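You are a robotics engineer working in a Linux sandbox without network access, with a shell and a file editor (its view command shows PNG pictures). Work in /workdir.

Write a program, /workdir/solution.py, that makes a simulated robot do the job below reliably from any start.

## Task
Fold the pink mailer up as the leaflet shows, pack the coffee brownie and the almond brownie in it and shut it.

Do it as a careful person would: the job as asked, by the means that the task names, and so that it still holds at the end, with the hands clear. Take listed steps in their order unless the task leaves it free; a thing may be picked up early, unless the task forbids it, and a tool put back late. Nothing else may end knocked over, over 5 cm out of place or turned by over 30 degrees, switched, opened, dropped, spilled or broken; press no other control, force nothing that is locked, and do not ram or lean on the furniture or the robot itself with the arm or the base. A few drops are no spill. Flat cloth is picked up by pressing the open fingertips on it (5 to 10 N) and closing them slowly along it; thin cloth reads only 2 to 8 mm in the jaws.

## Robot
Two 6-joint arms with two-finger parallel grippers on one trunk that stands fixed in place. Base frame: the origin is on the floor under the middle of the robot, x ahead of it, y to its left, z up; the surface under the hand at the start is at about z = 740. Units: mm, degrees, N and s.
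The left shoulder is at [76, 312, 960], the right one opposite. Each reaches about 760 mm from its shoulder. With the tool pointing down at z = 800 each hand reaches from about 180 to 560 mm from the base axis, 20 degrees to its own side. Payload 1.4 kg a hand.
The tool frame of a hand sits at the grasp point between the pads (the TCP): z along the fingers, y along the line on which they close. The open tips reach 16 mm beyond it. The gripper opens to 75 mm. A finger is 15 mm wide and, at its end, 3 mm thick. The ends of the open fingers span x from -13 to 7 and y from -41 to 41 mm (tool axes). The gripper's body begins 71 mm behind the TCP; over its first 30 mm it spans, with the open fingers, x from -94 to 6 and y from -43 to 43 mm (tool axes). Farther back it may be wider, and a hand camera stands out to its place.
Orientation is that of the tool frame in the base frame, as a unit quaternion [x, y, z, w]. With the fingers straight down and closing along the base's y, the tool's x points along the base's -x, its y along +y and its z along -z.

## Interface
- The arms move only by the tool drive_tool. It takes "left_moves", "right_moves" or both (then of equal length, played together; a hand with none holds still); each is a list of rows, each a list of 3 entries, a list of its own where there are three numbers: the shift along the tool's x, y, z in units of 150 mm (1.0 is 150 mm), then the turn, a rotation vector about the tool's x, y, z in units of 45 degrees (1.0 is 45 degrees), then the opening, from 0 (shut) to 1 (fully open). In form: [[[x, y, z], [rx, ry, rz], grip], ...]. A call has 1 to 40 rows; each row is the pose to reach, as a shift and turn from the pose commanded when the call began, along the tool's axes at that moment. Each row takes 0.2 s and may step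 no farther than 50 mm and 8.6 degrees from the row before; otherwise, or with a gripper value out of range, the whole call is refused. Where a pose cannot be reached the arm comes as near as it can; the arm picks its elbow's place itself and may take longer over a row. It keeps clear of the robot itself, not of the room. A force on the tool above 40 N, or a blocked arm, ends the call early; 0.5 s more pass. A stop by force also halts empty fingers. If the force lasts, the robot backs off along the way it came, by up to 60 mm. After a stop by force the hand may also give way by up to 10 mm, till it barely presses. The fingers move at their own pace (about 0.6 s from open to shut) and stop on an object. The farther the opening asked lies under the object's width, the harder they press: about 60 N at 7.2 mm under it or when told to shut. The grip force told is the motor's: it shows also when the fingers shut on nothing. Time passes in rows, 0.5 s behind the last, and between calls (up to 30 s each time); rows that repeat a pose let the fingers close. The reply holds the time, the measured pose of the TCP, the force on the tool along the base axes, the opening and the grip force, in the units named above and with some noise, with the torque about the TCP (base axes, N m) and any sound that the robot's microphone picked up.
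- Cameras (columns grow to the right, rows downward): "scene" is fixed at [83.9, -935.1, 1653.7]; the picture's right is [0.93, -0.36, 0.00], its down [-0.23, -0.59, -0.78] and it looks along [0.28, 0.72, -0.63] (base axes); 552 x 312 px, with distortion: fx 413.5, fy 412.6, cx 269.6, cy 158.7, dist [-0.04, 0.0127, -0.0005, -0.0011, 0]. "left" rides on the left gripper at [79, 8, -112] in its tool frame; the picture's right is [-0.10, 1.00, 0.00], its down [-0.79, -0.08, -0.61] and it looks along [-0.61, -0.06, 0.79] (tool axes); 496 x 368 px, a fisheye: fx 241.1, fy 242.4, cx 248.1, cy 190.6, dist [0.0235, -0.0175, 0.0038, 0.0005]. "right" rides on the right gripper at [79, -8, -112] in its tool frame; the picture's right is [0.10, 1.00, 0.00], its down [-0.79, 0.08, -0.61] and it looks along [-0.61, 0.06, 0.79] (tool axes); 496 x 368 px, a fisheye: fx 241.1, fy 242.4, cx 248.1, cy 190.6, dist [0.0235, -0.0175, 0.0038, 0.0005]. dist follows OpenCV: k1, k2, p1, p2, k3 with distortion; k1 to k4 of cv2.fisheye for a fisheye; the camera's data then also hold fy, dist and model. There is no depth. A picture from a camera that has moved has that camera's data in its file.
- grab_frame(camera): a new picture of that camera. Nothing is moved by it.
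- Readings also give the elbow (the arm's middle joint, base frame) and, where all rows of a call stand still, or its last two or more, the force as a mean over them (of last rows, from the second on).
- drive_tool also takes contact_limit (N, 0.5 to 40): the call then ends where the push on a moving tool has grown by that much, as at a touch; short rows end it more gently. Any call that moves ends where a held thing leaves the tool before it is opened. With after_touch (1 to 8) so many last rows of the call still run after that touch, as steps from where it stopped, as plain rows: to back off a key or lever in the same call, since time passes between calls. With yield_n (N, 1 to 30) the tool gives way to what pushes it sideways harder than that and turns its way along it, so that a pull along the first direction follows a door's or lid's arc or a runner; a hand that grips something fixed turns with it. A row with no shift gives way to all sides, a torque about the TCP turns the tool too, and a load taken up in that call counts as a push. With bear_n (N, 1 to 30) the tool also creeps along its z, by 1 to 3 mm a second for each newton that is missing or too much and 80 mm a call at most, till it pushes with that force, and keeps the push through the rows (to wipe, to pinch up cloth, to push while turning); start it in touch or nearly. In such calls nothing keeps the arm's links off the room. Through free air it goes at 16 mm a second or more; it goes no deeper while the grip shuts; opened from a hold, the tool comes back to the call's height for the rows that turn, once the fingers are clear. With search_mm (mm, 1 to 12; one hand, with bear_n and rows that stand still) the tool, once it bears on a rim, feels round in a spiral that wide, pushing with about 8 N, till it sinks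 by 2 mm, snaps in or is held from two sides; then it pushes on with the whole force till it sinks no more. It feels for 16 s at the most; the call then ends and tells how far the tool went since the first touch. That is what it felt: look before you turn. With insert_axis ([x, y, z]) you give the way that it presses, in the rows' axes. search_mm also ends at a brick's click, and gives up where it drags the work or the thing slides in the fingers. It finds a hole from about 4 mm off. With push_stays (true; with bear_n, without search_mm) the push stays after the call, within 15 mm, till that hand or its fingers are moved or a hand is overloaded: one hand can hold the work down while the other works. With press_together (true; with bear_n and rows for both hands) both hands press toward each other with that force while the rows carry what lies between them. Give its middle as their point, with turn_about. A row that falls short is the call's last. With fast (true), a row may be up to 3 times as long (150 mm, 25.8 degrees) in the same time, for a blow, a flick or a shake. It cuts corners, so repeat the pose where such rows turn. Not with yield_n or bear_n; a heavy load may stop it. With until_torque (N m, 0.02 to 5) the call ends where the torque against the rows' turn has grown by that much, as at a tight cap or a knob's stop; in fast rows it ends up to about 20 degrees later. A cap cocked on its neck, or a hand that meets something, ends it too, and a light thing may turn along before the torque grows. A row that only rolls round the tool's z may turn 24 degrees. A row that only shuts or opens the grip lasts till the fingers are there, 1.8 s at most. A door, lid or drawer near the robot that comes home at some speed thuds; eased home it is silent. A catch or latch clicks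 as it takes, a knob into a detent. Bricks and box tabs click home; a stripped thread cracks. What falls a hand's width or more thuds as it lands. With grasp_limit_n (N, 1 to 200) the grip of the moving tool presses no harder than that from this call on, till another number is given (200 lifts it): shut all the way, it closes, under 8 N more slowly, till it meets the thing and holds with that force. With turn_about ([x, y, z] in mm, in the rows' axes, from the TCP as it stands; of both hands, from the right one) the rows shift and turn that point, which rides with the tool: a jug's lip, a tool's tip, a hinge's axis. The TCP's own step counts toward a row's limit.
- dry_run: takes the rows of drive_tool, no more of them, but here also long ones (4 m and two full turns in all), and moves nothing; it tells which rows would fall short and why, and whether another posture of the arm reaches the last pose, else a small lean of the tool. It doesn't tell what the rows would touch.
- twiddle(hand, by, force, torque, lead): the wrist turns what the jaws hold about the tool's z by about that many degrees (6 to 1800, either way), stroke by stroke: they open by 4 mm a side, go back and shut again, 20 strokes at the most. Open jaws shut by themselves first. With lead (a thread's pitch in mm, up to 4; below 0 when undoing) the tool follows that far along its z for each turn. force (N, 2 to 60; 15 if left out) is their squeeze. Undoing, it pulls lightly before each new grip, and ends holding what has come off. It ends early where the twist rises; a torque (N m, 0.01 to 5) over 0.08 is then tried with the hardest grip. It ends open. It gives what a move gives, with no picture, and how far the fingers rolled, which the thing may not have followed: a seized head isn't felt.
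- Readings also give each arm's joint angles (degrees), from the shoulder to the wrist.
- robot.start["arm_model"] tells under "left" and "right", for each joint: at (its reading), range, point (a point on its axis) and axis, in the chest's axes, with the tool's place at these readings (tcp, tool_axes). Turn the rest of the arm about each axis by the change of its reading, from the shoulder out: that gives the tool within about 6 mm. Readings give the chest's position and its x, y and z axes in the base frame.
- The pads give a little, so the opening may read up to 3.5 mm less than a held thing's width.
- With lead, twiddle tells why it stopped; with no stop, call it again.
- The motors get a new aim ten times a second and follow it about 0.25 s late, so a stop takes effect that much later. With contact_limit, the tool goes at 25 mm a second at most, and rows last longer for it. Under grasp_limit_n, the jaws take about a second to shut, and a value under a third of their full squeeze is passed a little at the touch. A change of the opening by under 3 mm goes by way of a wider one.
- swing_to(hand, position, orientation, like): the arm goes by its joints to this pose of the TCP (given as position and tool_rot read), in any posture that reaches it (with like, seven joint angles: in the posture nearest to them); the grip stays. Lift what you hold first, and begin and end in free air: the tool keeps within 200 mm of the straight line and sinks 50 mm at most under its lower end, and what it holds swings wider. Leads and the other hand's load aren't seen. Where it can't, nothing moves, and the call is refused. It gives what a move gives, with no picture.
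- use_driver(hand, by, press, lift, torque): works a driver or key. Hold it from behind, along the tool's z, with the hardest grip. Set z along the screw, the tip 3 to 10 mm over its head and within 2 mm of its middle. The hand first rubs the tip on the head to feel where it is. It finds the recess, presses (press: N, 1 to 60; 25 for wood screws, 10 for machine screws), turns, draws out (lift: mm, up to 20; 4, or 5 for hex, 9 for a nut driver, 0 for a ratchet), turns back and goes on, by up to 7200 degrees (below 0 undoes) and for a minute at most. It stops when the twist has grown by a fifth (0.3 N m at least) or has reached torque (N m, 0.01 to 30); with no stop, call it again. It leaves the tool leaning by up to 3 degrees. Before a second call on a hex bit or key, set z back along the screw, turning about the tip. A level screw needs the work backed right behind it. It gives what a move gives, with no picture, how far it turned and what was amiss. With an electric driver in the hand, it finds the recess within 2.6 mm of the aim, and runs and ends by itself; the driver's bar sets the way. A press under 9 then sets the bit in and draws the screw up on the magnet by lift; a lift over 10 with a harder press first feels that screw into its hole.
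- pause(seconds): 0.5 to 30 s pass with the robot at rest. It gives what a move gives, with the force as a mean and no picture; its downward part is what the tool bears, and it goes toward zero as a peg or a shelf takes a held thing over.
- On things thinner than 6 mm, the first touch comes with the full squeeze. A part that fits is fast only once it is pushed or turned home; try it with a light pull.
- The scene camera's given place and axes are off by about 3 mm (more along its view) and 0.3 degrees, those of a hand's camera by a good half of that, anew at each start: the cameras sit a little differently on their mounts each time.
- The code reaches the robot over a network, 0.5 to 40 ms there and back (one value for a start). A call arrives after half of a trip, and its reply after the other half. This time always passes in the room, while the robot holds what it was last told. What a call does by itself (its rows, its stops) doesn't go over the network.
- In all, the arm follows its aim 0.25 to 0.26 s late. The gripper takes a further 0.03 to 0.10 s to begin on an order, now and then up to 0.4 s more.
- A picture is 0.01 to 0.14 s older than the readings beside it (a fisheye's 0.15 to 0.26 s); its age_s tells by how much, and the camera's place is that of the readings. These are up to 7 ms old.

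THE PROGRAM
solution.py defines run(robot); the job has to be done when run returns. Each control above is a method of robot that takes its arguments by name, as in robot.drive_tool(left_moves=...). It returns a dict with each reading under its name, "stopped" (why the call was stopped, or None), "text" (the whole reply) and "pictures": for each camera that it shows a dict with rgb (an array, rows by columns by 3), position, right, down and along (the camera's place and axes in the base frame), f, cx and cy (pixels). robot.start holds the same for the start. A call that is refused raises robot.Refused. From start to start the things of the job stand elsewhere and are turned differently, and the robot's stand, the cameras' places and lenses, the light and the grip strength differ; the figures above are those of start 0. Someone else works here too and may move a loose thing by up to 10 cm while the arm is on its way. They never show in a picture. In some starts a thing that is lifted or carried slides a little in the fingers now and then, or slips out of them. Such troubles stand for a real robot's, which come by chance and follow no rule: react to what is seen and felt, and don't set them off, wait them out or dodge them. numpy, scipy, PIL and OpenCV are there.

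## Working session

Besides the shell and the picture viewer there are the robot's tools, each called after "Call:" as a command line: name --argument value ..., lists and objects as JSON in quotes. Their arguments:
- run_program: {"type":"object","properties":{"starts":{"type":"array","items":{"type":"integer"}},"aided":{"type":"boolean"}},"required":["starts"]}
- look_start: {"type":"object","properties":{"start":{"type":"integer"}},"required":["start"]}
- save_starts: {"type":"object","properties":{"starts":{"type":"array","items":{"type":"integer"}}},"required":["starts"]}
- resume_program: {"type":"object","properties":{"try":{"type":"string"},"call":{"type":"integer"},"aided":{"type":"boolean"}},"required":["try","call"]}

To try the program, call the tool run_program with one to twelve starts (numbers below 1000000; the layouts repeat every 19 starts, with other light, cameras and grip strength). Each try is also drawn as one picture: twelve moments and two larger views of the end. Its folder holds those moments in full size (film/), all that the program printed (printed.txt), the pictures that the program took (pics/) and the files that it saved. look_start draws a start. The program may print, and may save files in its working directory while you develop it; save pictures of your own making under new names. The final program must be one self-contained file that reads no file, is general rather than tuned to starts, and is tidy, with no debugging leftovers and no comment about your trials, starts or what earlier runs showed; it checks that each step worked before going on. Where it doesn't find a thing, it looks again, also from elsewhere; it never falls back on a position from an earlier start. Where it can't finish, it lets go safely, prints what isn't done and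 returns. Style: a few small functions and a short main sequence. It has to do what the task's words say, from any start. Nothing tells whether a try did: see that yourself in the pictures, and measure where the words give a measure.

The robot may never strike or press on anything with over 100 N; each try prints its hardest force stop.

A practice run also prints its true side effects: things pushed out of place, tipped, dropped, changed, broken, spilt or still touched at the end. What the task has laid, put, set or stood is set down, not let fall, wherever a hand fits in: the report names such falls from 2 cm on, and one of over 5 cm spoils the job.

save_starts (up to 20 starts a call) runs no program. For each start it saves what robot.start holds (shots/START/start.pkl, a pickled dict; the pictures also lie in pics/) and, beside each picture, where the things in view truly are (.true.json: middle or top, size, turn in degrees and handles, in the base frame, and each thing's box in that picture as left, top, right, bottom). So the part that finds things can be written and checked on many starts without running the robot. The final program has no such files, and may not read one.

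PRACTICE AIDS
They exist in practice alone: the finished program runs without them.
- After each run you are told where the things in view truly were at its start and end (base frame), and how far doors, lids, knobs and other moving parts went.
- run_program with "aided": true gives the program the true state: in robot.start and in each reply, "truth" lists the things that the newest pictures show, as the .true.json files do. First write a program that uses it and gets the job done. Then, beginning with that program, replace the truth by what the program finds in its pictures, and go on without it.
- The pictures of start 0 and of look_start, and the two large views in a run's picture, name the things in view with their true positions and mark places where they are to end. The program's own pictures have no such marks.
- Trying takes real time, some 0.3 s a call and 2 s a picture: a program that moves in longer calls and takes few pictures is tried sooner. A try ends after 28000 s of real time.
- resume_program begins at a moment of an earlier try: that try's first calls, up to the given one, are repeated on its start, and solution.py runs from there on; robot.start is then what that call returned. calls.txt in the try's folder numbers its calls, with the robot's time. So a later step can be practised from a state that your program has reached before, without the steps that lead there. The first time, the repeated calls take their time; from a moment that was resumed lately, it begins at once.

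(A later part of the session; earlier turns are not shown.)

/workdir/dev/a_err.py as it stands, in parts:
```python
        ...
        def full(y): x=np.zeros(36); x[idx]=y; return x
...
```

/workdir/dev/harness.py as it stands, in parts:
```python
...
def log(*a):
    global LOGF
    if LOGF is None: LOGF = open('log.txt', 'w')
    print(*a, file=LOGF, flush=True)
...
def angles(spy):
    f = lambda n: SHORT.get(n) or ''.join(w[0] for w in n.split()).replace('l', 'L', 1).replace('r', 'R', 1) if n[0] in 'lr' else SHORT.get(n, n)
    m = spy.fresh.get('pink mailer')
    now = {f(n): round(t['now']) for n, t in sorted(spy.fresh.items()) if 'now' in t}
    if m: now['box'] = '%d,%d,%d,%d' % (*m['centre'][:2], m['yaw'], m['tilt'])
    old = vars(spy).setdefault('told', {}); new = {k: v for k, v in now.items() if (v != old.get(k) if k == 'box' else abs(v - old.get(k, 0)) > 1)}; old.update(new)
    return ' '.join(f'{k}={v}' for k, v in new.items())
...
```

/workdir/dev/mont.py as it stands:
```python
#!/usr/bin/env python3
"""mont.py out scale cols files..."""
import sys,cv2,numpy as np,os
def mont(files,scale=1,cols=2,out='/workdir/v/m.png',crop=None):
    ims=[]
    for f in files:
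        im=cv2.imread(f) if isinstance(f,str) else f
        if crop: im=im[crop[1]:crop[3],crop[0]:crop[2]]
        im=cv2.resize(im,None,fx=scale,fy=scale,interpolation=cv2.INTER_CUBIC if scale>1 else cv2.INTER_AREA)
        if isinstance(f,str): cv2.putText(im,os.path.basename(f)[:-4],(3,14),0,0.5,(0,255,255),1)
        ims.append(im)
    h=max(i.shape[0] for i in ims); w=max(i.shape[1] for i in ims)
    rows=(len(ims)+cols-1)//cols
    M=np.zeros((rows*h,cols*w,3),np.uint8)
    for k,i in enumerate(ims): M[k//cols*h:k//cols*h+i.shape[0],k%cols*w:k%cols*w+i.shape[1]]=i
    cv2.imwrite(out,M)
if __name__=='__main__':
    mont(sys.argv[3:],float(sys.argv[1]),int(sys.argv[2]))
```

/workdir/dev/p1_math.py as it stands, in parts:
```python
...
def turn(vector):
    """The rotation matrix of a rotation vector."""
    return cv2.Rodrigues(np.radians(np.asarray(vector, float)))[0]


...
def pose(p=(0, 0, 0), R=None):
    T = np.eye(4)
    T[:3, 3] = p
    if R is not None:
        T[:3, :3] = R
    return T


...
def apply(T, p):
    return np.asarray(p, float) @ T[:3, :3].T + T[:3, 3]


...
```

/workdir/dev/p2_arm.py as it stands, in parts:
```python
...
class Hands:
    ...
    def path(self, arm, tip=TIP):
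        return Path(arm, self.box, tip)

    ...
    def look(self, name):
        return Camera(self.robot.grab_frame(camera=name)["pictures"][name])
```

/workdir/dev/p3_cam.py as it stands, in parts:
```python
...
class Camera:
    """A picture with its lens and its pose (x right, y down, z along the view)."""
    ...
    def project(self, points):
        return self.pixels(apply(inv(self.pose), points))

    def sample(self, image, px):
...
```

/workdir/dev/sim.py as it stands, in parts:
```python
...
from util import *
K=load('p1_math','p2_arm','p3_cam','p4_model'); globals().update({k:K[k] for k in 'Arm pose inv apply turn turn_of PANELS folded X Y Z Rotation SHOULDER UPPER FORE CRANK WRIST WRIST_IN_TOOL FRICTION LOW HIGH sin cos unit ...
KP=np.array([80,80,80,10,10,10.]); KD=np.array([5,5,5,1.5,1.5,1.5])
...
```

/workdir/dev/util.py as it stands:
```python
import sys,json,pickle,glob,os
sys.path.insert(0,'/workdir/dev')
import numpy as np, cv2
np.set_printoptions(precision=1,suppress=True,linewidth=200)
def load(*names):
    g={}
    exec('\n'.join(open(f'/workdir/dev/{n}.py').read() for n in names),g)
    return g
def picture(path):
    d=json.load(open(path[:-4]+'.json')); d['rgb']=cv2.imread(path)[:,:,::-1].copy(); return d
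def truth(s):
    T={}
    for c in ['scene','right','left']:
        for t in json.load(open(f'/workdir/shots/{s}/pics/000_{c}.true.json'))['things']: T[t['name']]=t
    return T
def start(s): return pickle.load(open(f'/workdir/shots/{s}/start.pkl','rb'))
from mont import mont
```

View /workdir/runs/045_start17/film.png

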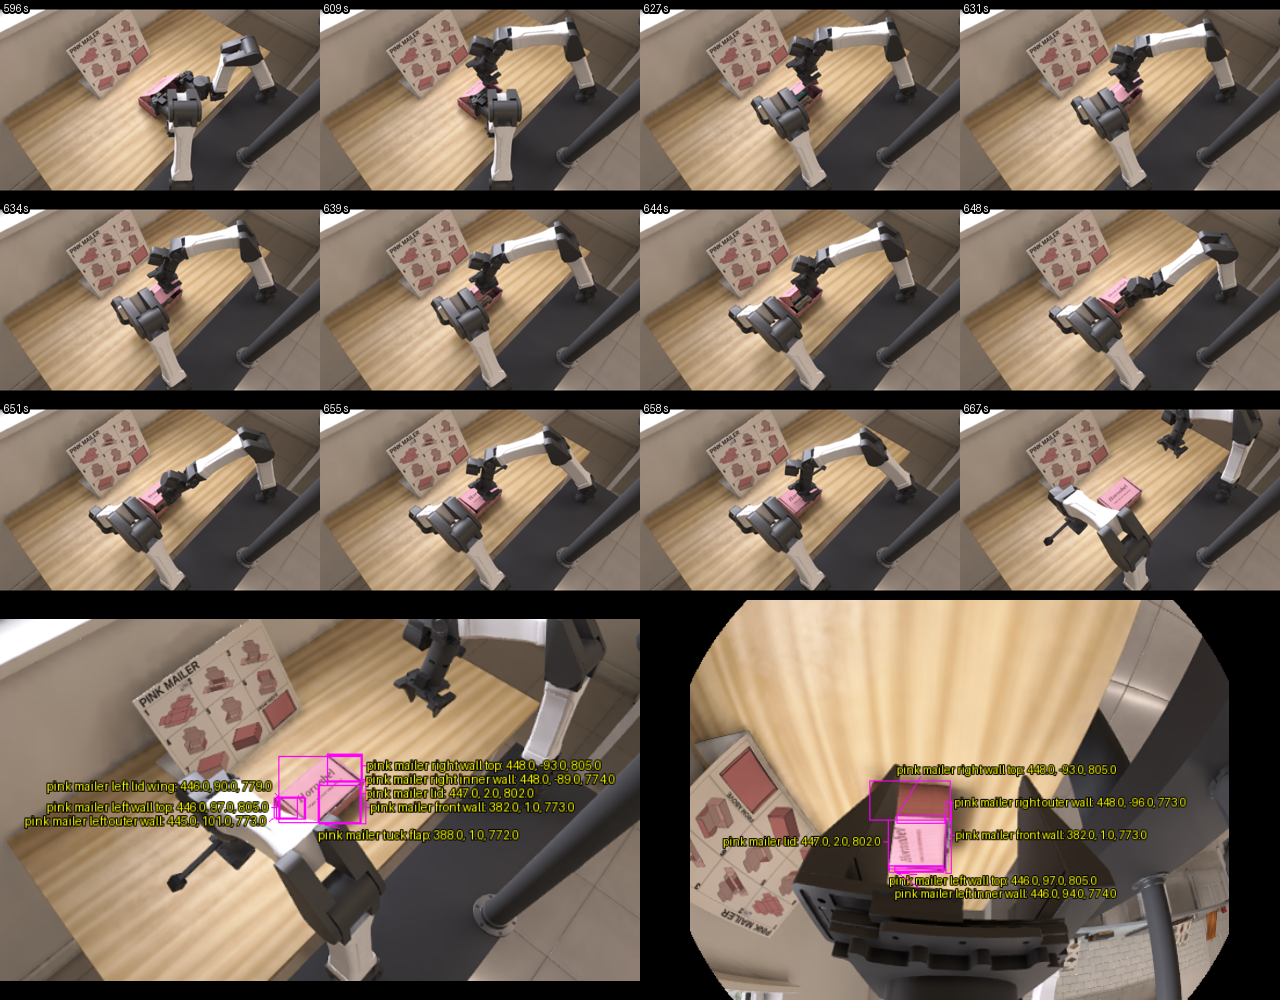

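```bash
cd /workdir
cat dev/e1.py dev/e14.py dev/e16.py dev/e19.py dev/e13.py; ls runs; ls runs/0*/shots.pkl | wc -l
```

```text
def at(hands, p, along=-Z, camera=-Y):
    """tool pose with the fingertips at p in the box frame"""
    R = facing(along, camera); return hands.box @ pose(np.asarray(p, float) - R @ TIP, R)
def park(arm): return pose([250, -430 * arm.side, 930], facing(-Z, -X))
def experiment(hands):
    L, R = hands.both; hands.box = true_box(hands.robot)
    hands.place(Path(L).jaws(0).swing(park(L)), Path(R).jaws(0).swing(park(R)), within=9)
    for arm in hands.both:
        s = arm.side
        for p, along, cam in [((s*60,0,150),(0,0,-1),(0,-1,0)), ((s*150,20,110),(-s*.5,0,-1),(s,-.5,0)), ((s*40,-60,110),(0,.6,-1),(0,-1,0)), ((-s*30,60,100),(-s*.3,.2,-1),(-s*.3,-1,0)),((s*90,110,110),(-s*.1,.1,-1),(s,.2,0)), ((s*120,-30,100),(s*.2,-.1,-1),(s*.5,-1,0))]:
            T = at(hands, p, along, cam)
            if arm.room(T) < 0: log('skip', p, arm.joints_for(T)); continue
            n = hands.robot.n; hands.place(Path(arm).swing(T).wait(2)); before = arm.place; short = arm.q - arm.angles
            ok = sight(hands, arm, hands.box); log(arm.name, ok, 'calls', hands.robot.n - n - 1, 'short', short, 'change', apart(before, arm.place))
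        log(arm.error); log(arm.drag)
        hands.place(Path(arm).swing(park(arm)), within=9)
    checkpoint(hands, 'cal')
    # side views of the right gripper
    hands.place(Path(R).swing(at(hands, (30, 0, 60), -Z, (0, -1, 0))), Path(L).swing(at(hands, (-130, 0, 60), (1, 0, -.8), (0, 0, 1))) if L.room(at(hands, (-130, 0, 60), (1, 0, -.8), (0, 0, 1))) > 0 else Path(L).swing(at(hands, (-130, 0, 60), -Z, (-1, 0, 0))))
    report(hands, 'side', 'left')
    hands.place(Path(R).swing(at(hands, (30, 0, 60), -Z, (1, 0, 0)))); report(hands, 'side', 'left')
    hands.place(Path(R).swing(at(hands, (30, 0, 60), -Z, (0, -1, 0))), Path(L).swing(park(L)))
    # stiffness
    hands.place(Path(R).to(at(hands, (30, 0, 8))))
    for F in [(0,0,0), (0,0,-5), (0,0,-10), (0,0,-15), (0,0,-20), (0,0,-15), (0,0,-10), (0,0,-5), (0,0,0)]:
        hands.play(Path(R).to(at(hands, (30, 0, 1.5)), push=F, pace=4).wait(3)); report(hands, f'press {F}')
        log('     ', R.inverse(R.command) - R.angles, hands.reply['right_moment'])
    hands.place(Path(R).by(Z * 80))
STEP = 'creep'
def need(ok):
    if not ok: raise NotDone('step failed')
def experiment(hands):
    L, R = hands.both; locate(hands)
    finish_back(hands, R); locate(hands); need(hands.angles['back'] > 62)
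    park(hands, L, R)
    checkpoint(hands, 'back')
    drag(hands, pose([440, 0, 0]) @ ROBOT, [(-130, -10), (130, -10)]); park(hands, L); locate(hands)
    if 'sim' in globals(): sim.set(angles={**sim.angles(), 'front': 15})
    else: loosen_front(hands, R)
    locate(hands); need(hands.angles['front'] > 10)
    checkpoint(hands, 'front0')
    push_front(hands, R); locate(hands); need(hands.angles['front'] > 62)
    checkpoint(hands, 'front')
    fold_ears(hands, R); locate(hands); need(min(hands.angles['front ear', 1], hands.angles['back ear', 1]) > 70)
    checkpoint(hands, 'earsR')
    fold_ears(hands, L); locate(hands); need(min(hands.angles['front ear', -1], hands.angles['back ear', -1]) > 70)
    checkpoint(hands, 'ears')
    roll_side(hands, R); locate(hands)
    checkpoint(hands, 'sideR')
STEP = 0
def need(ok):
    if not ok: raise NotDone('step failed')
def experiment(hands):
    L, R = hands.both; locate(hands)
    push_front(hands, R); locate(hands); need(hands.angles['front'] > 58)
    checkpoint(hands, 'front')
    fold_ears(hands, R); locate(hands); need(min(hands.angles['front ear', 1], hands.angles['back ear', 1]) > 65)
    checkpoint(hands, 'earsR')
    fold_ears(hands, L); locate(hands); need(min(hands.angles['front ear', -1], hands.angles['back ear', -1]) > 65)
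    checkpoint(hands, 'ears')
    roll_side(hands, R); locate(hands)
    checkpoint(hands, 'sideR')
def need(ok):
    if not ok: raise NotDone('step failed')
def experiment(hands):
    L, R = hands.both
    roll_side(hands, R); need(lock_side(hands, R, L)); locate(hands); checkpoint(hands, 'sideR')
    roll_side(hands, L); checkpoint(hands, 'rolledL'); need(lock_side(hands, L))
    let_go(hands, L, R); park(hands, L, R); locate(hands)
    checkpoint(hands, 'box')
DRY = globals().get('DRY'); STEP = True
def park(hands, arm): return Path(arm).swing(spot([400, 300, 190]))
def experiment(hands):
    L, R = hands.both
    loosen_side(hands, L); locate(hands)
    hands.play(hands.path(L).by(Z * 60).swing(spot([260, -20, 140])))
    loosen_side(hands, R); locate(hands)
    loosen_back(hands, R); locate(hands)
    hands.play(hands.path(R).by(Z * 40))
    start_back(hands, R); locate(hands)
    checkpoint(hands, 'start')
    goal = pose([410, 0, 0]) @ ROBOT
    drag(hands, goal, [(-130, -10), (130, -10)]); locate(hands, goal)
    checkpoint(hands, 'drag')
    finish_back(hands, R); locate(hands)
    checkpoint(hands, 'back')
    hands.play(hands.path(L).swing(spot([200, -20, 140])))
    loosen_front(hands, R); locate(hands)
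    checkpoint(hands, 'front0')
    push_front(hands, R); locate(hands)
    checkpoint(hands, 'front')
    fold_ears(hands, R); locate(hands)
    checkpoint(hands, 'earsR')
    fold_ears(hands, L); locate(hands)
    checkpoint(hands, 'ears')
002_start17
003_start17
003_start4
003_start6
004_start17
004_start4
005_start17
006_start17
007_start17
008_start17
009_start17
010_start17
011_start17
012_start17
013_start17
014_start17
015_start17
016_start17
017_start17
018_start17
019_start17
020_start17
021_start17
022_start17
023_start17
024_start17
025_start17
026_start17
027_start17
028_start17
029_start17
030_start17
031_start17
032_start17
033_start17
034_start17
035_start17
036_start17
037_start17
038_start17
039_start17
040_start17
041_start17
042_start17
043_start17
044_start17
045_start17
41
```

```bash
cd /workdir; cat > /tmp/r1.py <<'E'
import sys; sys.path.insert(0,'/workdir/dev')
from util import *
G=load('p1_math','p2_arm','p3_cam','p4_model'); Camera=G['Camera']
ims=[]
for s in range(19):
    cam=Camera(start(s)['pictures']['scene']); k=3.5
    x=np.arange(900,100,-k); y=np.arange(650,-600,-k); P=np.stack([*np.meshgrid(x,y,indexing='ij'),np.full((len(x),len(y)),741.)],-1)
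    im=cam.sample(cam.rgb,cam.project(P))[:,:,::-1].copy()
    for gx in range(200,900,100): r=int((900-gx)/k); im[r,::4]=(255,0,0); cv2.putText(im,str(gx),(0,r),0,0.3,(255,0,0),1)
    im[::4,int(650/k)]=(255,0,0); cv2.putText(im,str(s),(30,14),0,0.5,(0,0,255),2); ims.append(im)
mont(ims,1,5)
E
python3 /tmp/r1.py
```

```text
(no output)
```

View /workdir/v/m.png

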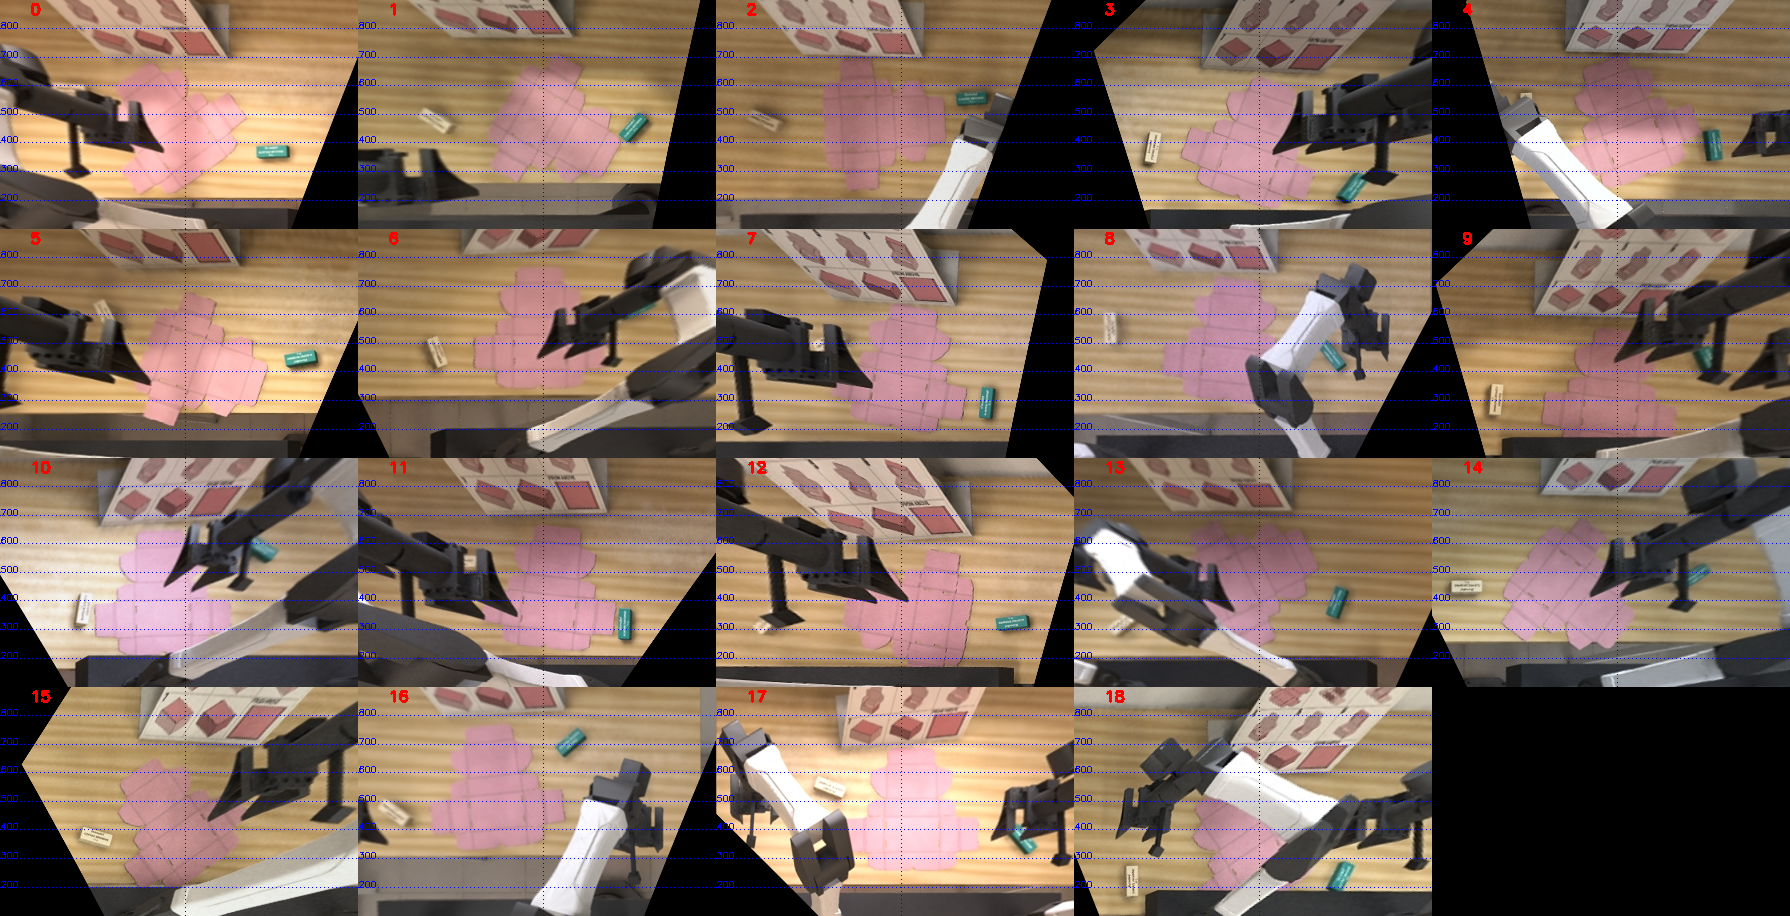

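```bash
cd /workdir
cat > /tmp/r2.py <<'E'
import sys; sys.path.insert(0,'/workdir/dev')
from util import *
G=load('p1_math','p2_arm','p3_cam','p4_model','p5_see'); globals().update({k:G[k] for k in 'Camera pose turn Z apply pinkness'.split()})
np.set_printoptions(precision=2)
rows=[]
for s in range(19):
    cam=Camera(start(s)['pictures']['scene']); T=truth(s); out=f'{s:2d}'
    L=np.log(cam.rgb.astype(np.float32)+12)
    def stat(B,us,vs,z):
        P=apply(B,np.stack([*np.meshgrid(us,vs),np.full((len(vs),len(us)),z)],-1)); c=cam.sample(L,cam.project(P)).reshape(-1,3); c=np.median(c,0)
        return f'{c[0]+c[2]-2*c[1]:5.2f} {c[0]-c[2]:5.2f} {int(np.exp(c[1])-12):3d}'
    m=T['pink mailer']; B=pose([*m['centre'][:2],740],turn(Z*m['yaw'])); out+=' pink '+stat(B,np.arange(-80,80,5),np.arange(-120,290,5),3)
    for n in('coffee brownie','almond brownie'):
        b=T[n]; B=pose([*b['centre'][:2],740],turn(Z*b['yaw'])); out+=f' | {n[:3]} '+stat(B,np.arange(-48,48,3),np.arange(-16,17,3),20)
        if n[0]=='c': out+=' wood '+stat(B,np.arange(-90,90,5),np.array([-70,-60,60,70]),0)
    print(out)
ims=[]
for s in (0,3,5,8,10,13,14,17):
    for c in('left','right'): ims.append(start(s)['pictures'][c]['rgb'][:,:,::-1].copy())
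mont(ims,0.7,4)
E
python3 /tmp/r2.py
```

```text
 0 pink  0.34  0.37 163 | cof -0.07  0.41 166 wood -0.06  0.43  85 | alm -0.52 -0.34 178
 1 pink  0.29  0.29 149 | cof -0.13  0.30 180 wood -0.22  0.51 144 | alm -0.70 -0.52 142
 2 pink  0.34  0.34 117 | cof -0.09  0.42 126 wood -0.16  0.58 116 | alm -0.51 -0.28  94
 3 pink  0.33  0.22 152 | cof -0.09  0.20 215 wood -0.12  0.37 172 | alm -0.54 -0.44 127
 4 pink  0.35  0.29 114 | cof  0.00  0.03 116 wood -0.08  0.38 111 | alm -0.62 -0.47 100
 5 pink  0.29  0.35 171 | cof -0.08  0.37 148 wood -0.14  0.56 121 | alm -0.60 -0.37 172
 6 pink  0.29  0.35 140 | cof -0.11  0.40 161 wood -0.18  0.57 146 | alm -0.38  0.07 101
 7 pink  0.37  0.24 144 | cof  0.03  0.02  64 wood -0.09  0.35 115 | alm -0.66 -0.61 131
 8 pink  0.41  0.17 140 | cof -0.01  0.19 171 wood -0.08  0.38 152 | alm -0.36 -0.45 129
 9 pink  0.34  0.35 112 | cof -0.10  0.34 194 wood -0.19  0.63 150 | alm -0.20  0.05  43
10 pink  0.34  0.08 187 | cof -0.01  0.07 214 wood -0.02  0.13 222 | alm -0.32 -0.26  61
11 pink  0.38  0.23 145 | cof  0.05 -0.01  64 wood  0.06  0.01  54 | alm -0.71 -0.69 142
12 pink  0.37  0.29 151 | cof  0.02  0.12  59 wood -0.13  0.51 160 | alm -0.63 -0.54 135
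13 pink  0.39  0.24 104 | cof -0.06  0.22 189 wood -0.14  0.41 164 | alm -0.49 -0.38 114
14 pink  0.32  0.15 148 | cof -0.09  0.16 199 wood -0.17  0.37 160 | alm -0.44 -0.41 107
15 pink  0.30  0.30 139 | cof -0.13  0.24 222 wood -0.19  0.50 172 | alm -0.03  0.08  45
16 pink  0.36  0.23 152 | cof -0.06  0.24 195 wood -0.11  0.43 169 | alm -0.42 -0.37 146
17 pink  0.24  0.15 208 | cof -0.06  0.08 253 wood -0.12  0.27 234 | alm -0.60 -0.48 157
18 pink  0.28  0.18 158 | cof -0.10  0.25 208 wood -0.19  0.49 154 | alm -0.57 -0.42 165
```

View /workdir/v/m.png

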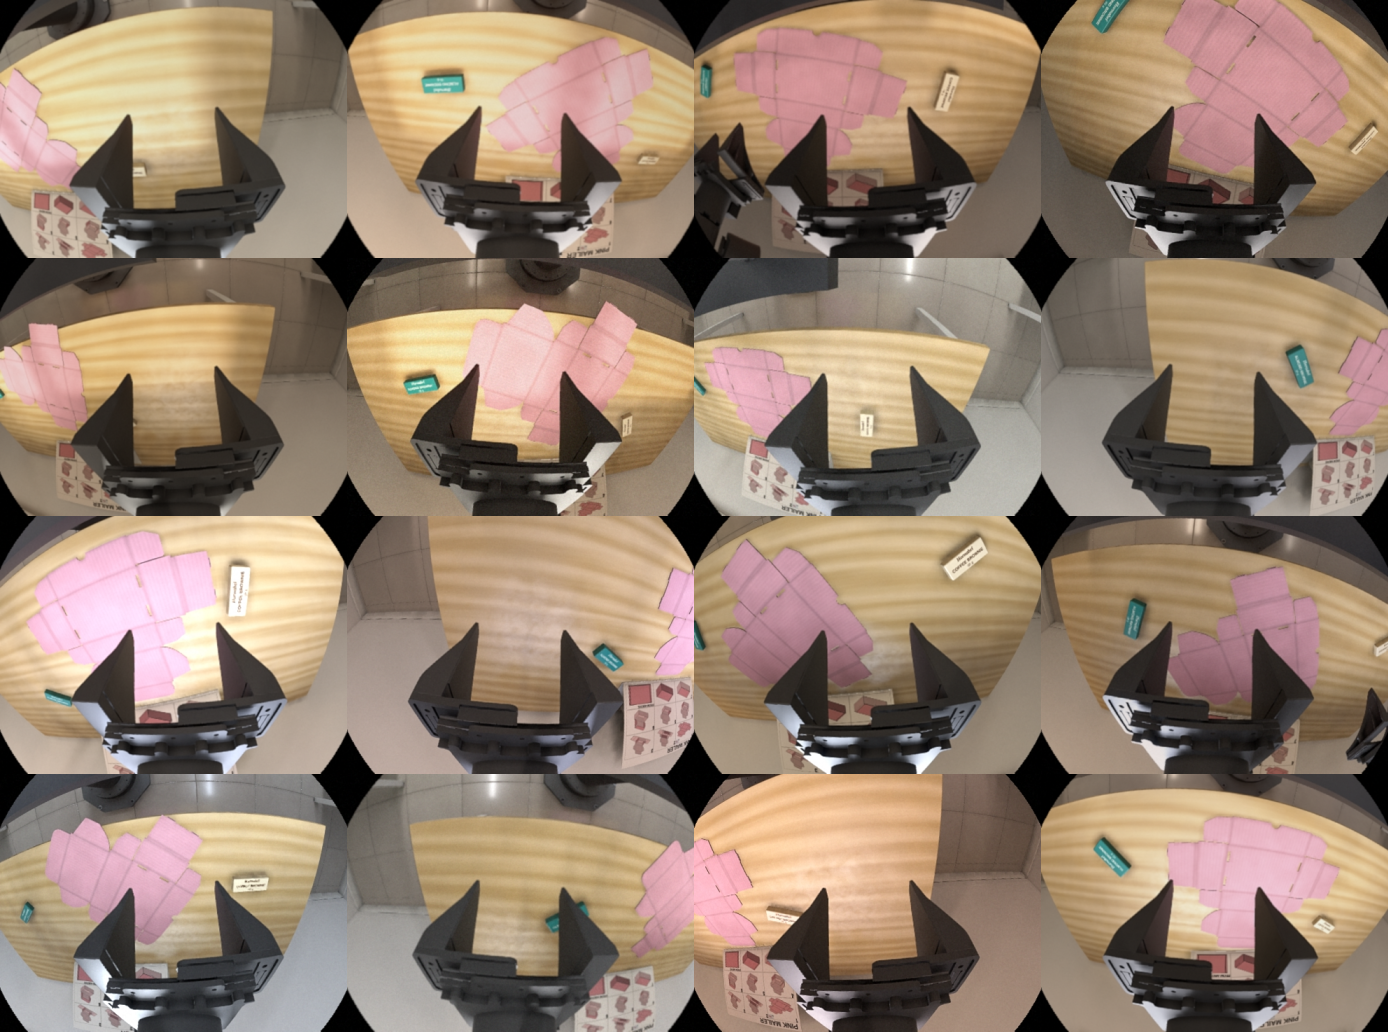

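```bash
cd /workdir; wc -l dev/*.py; cat dev/p1_math.py dev/p2_arm.py
```

```text
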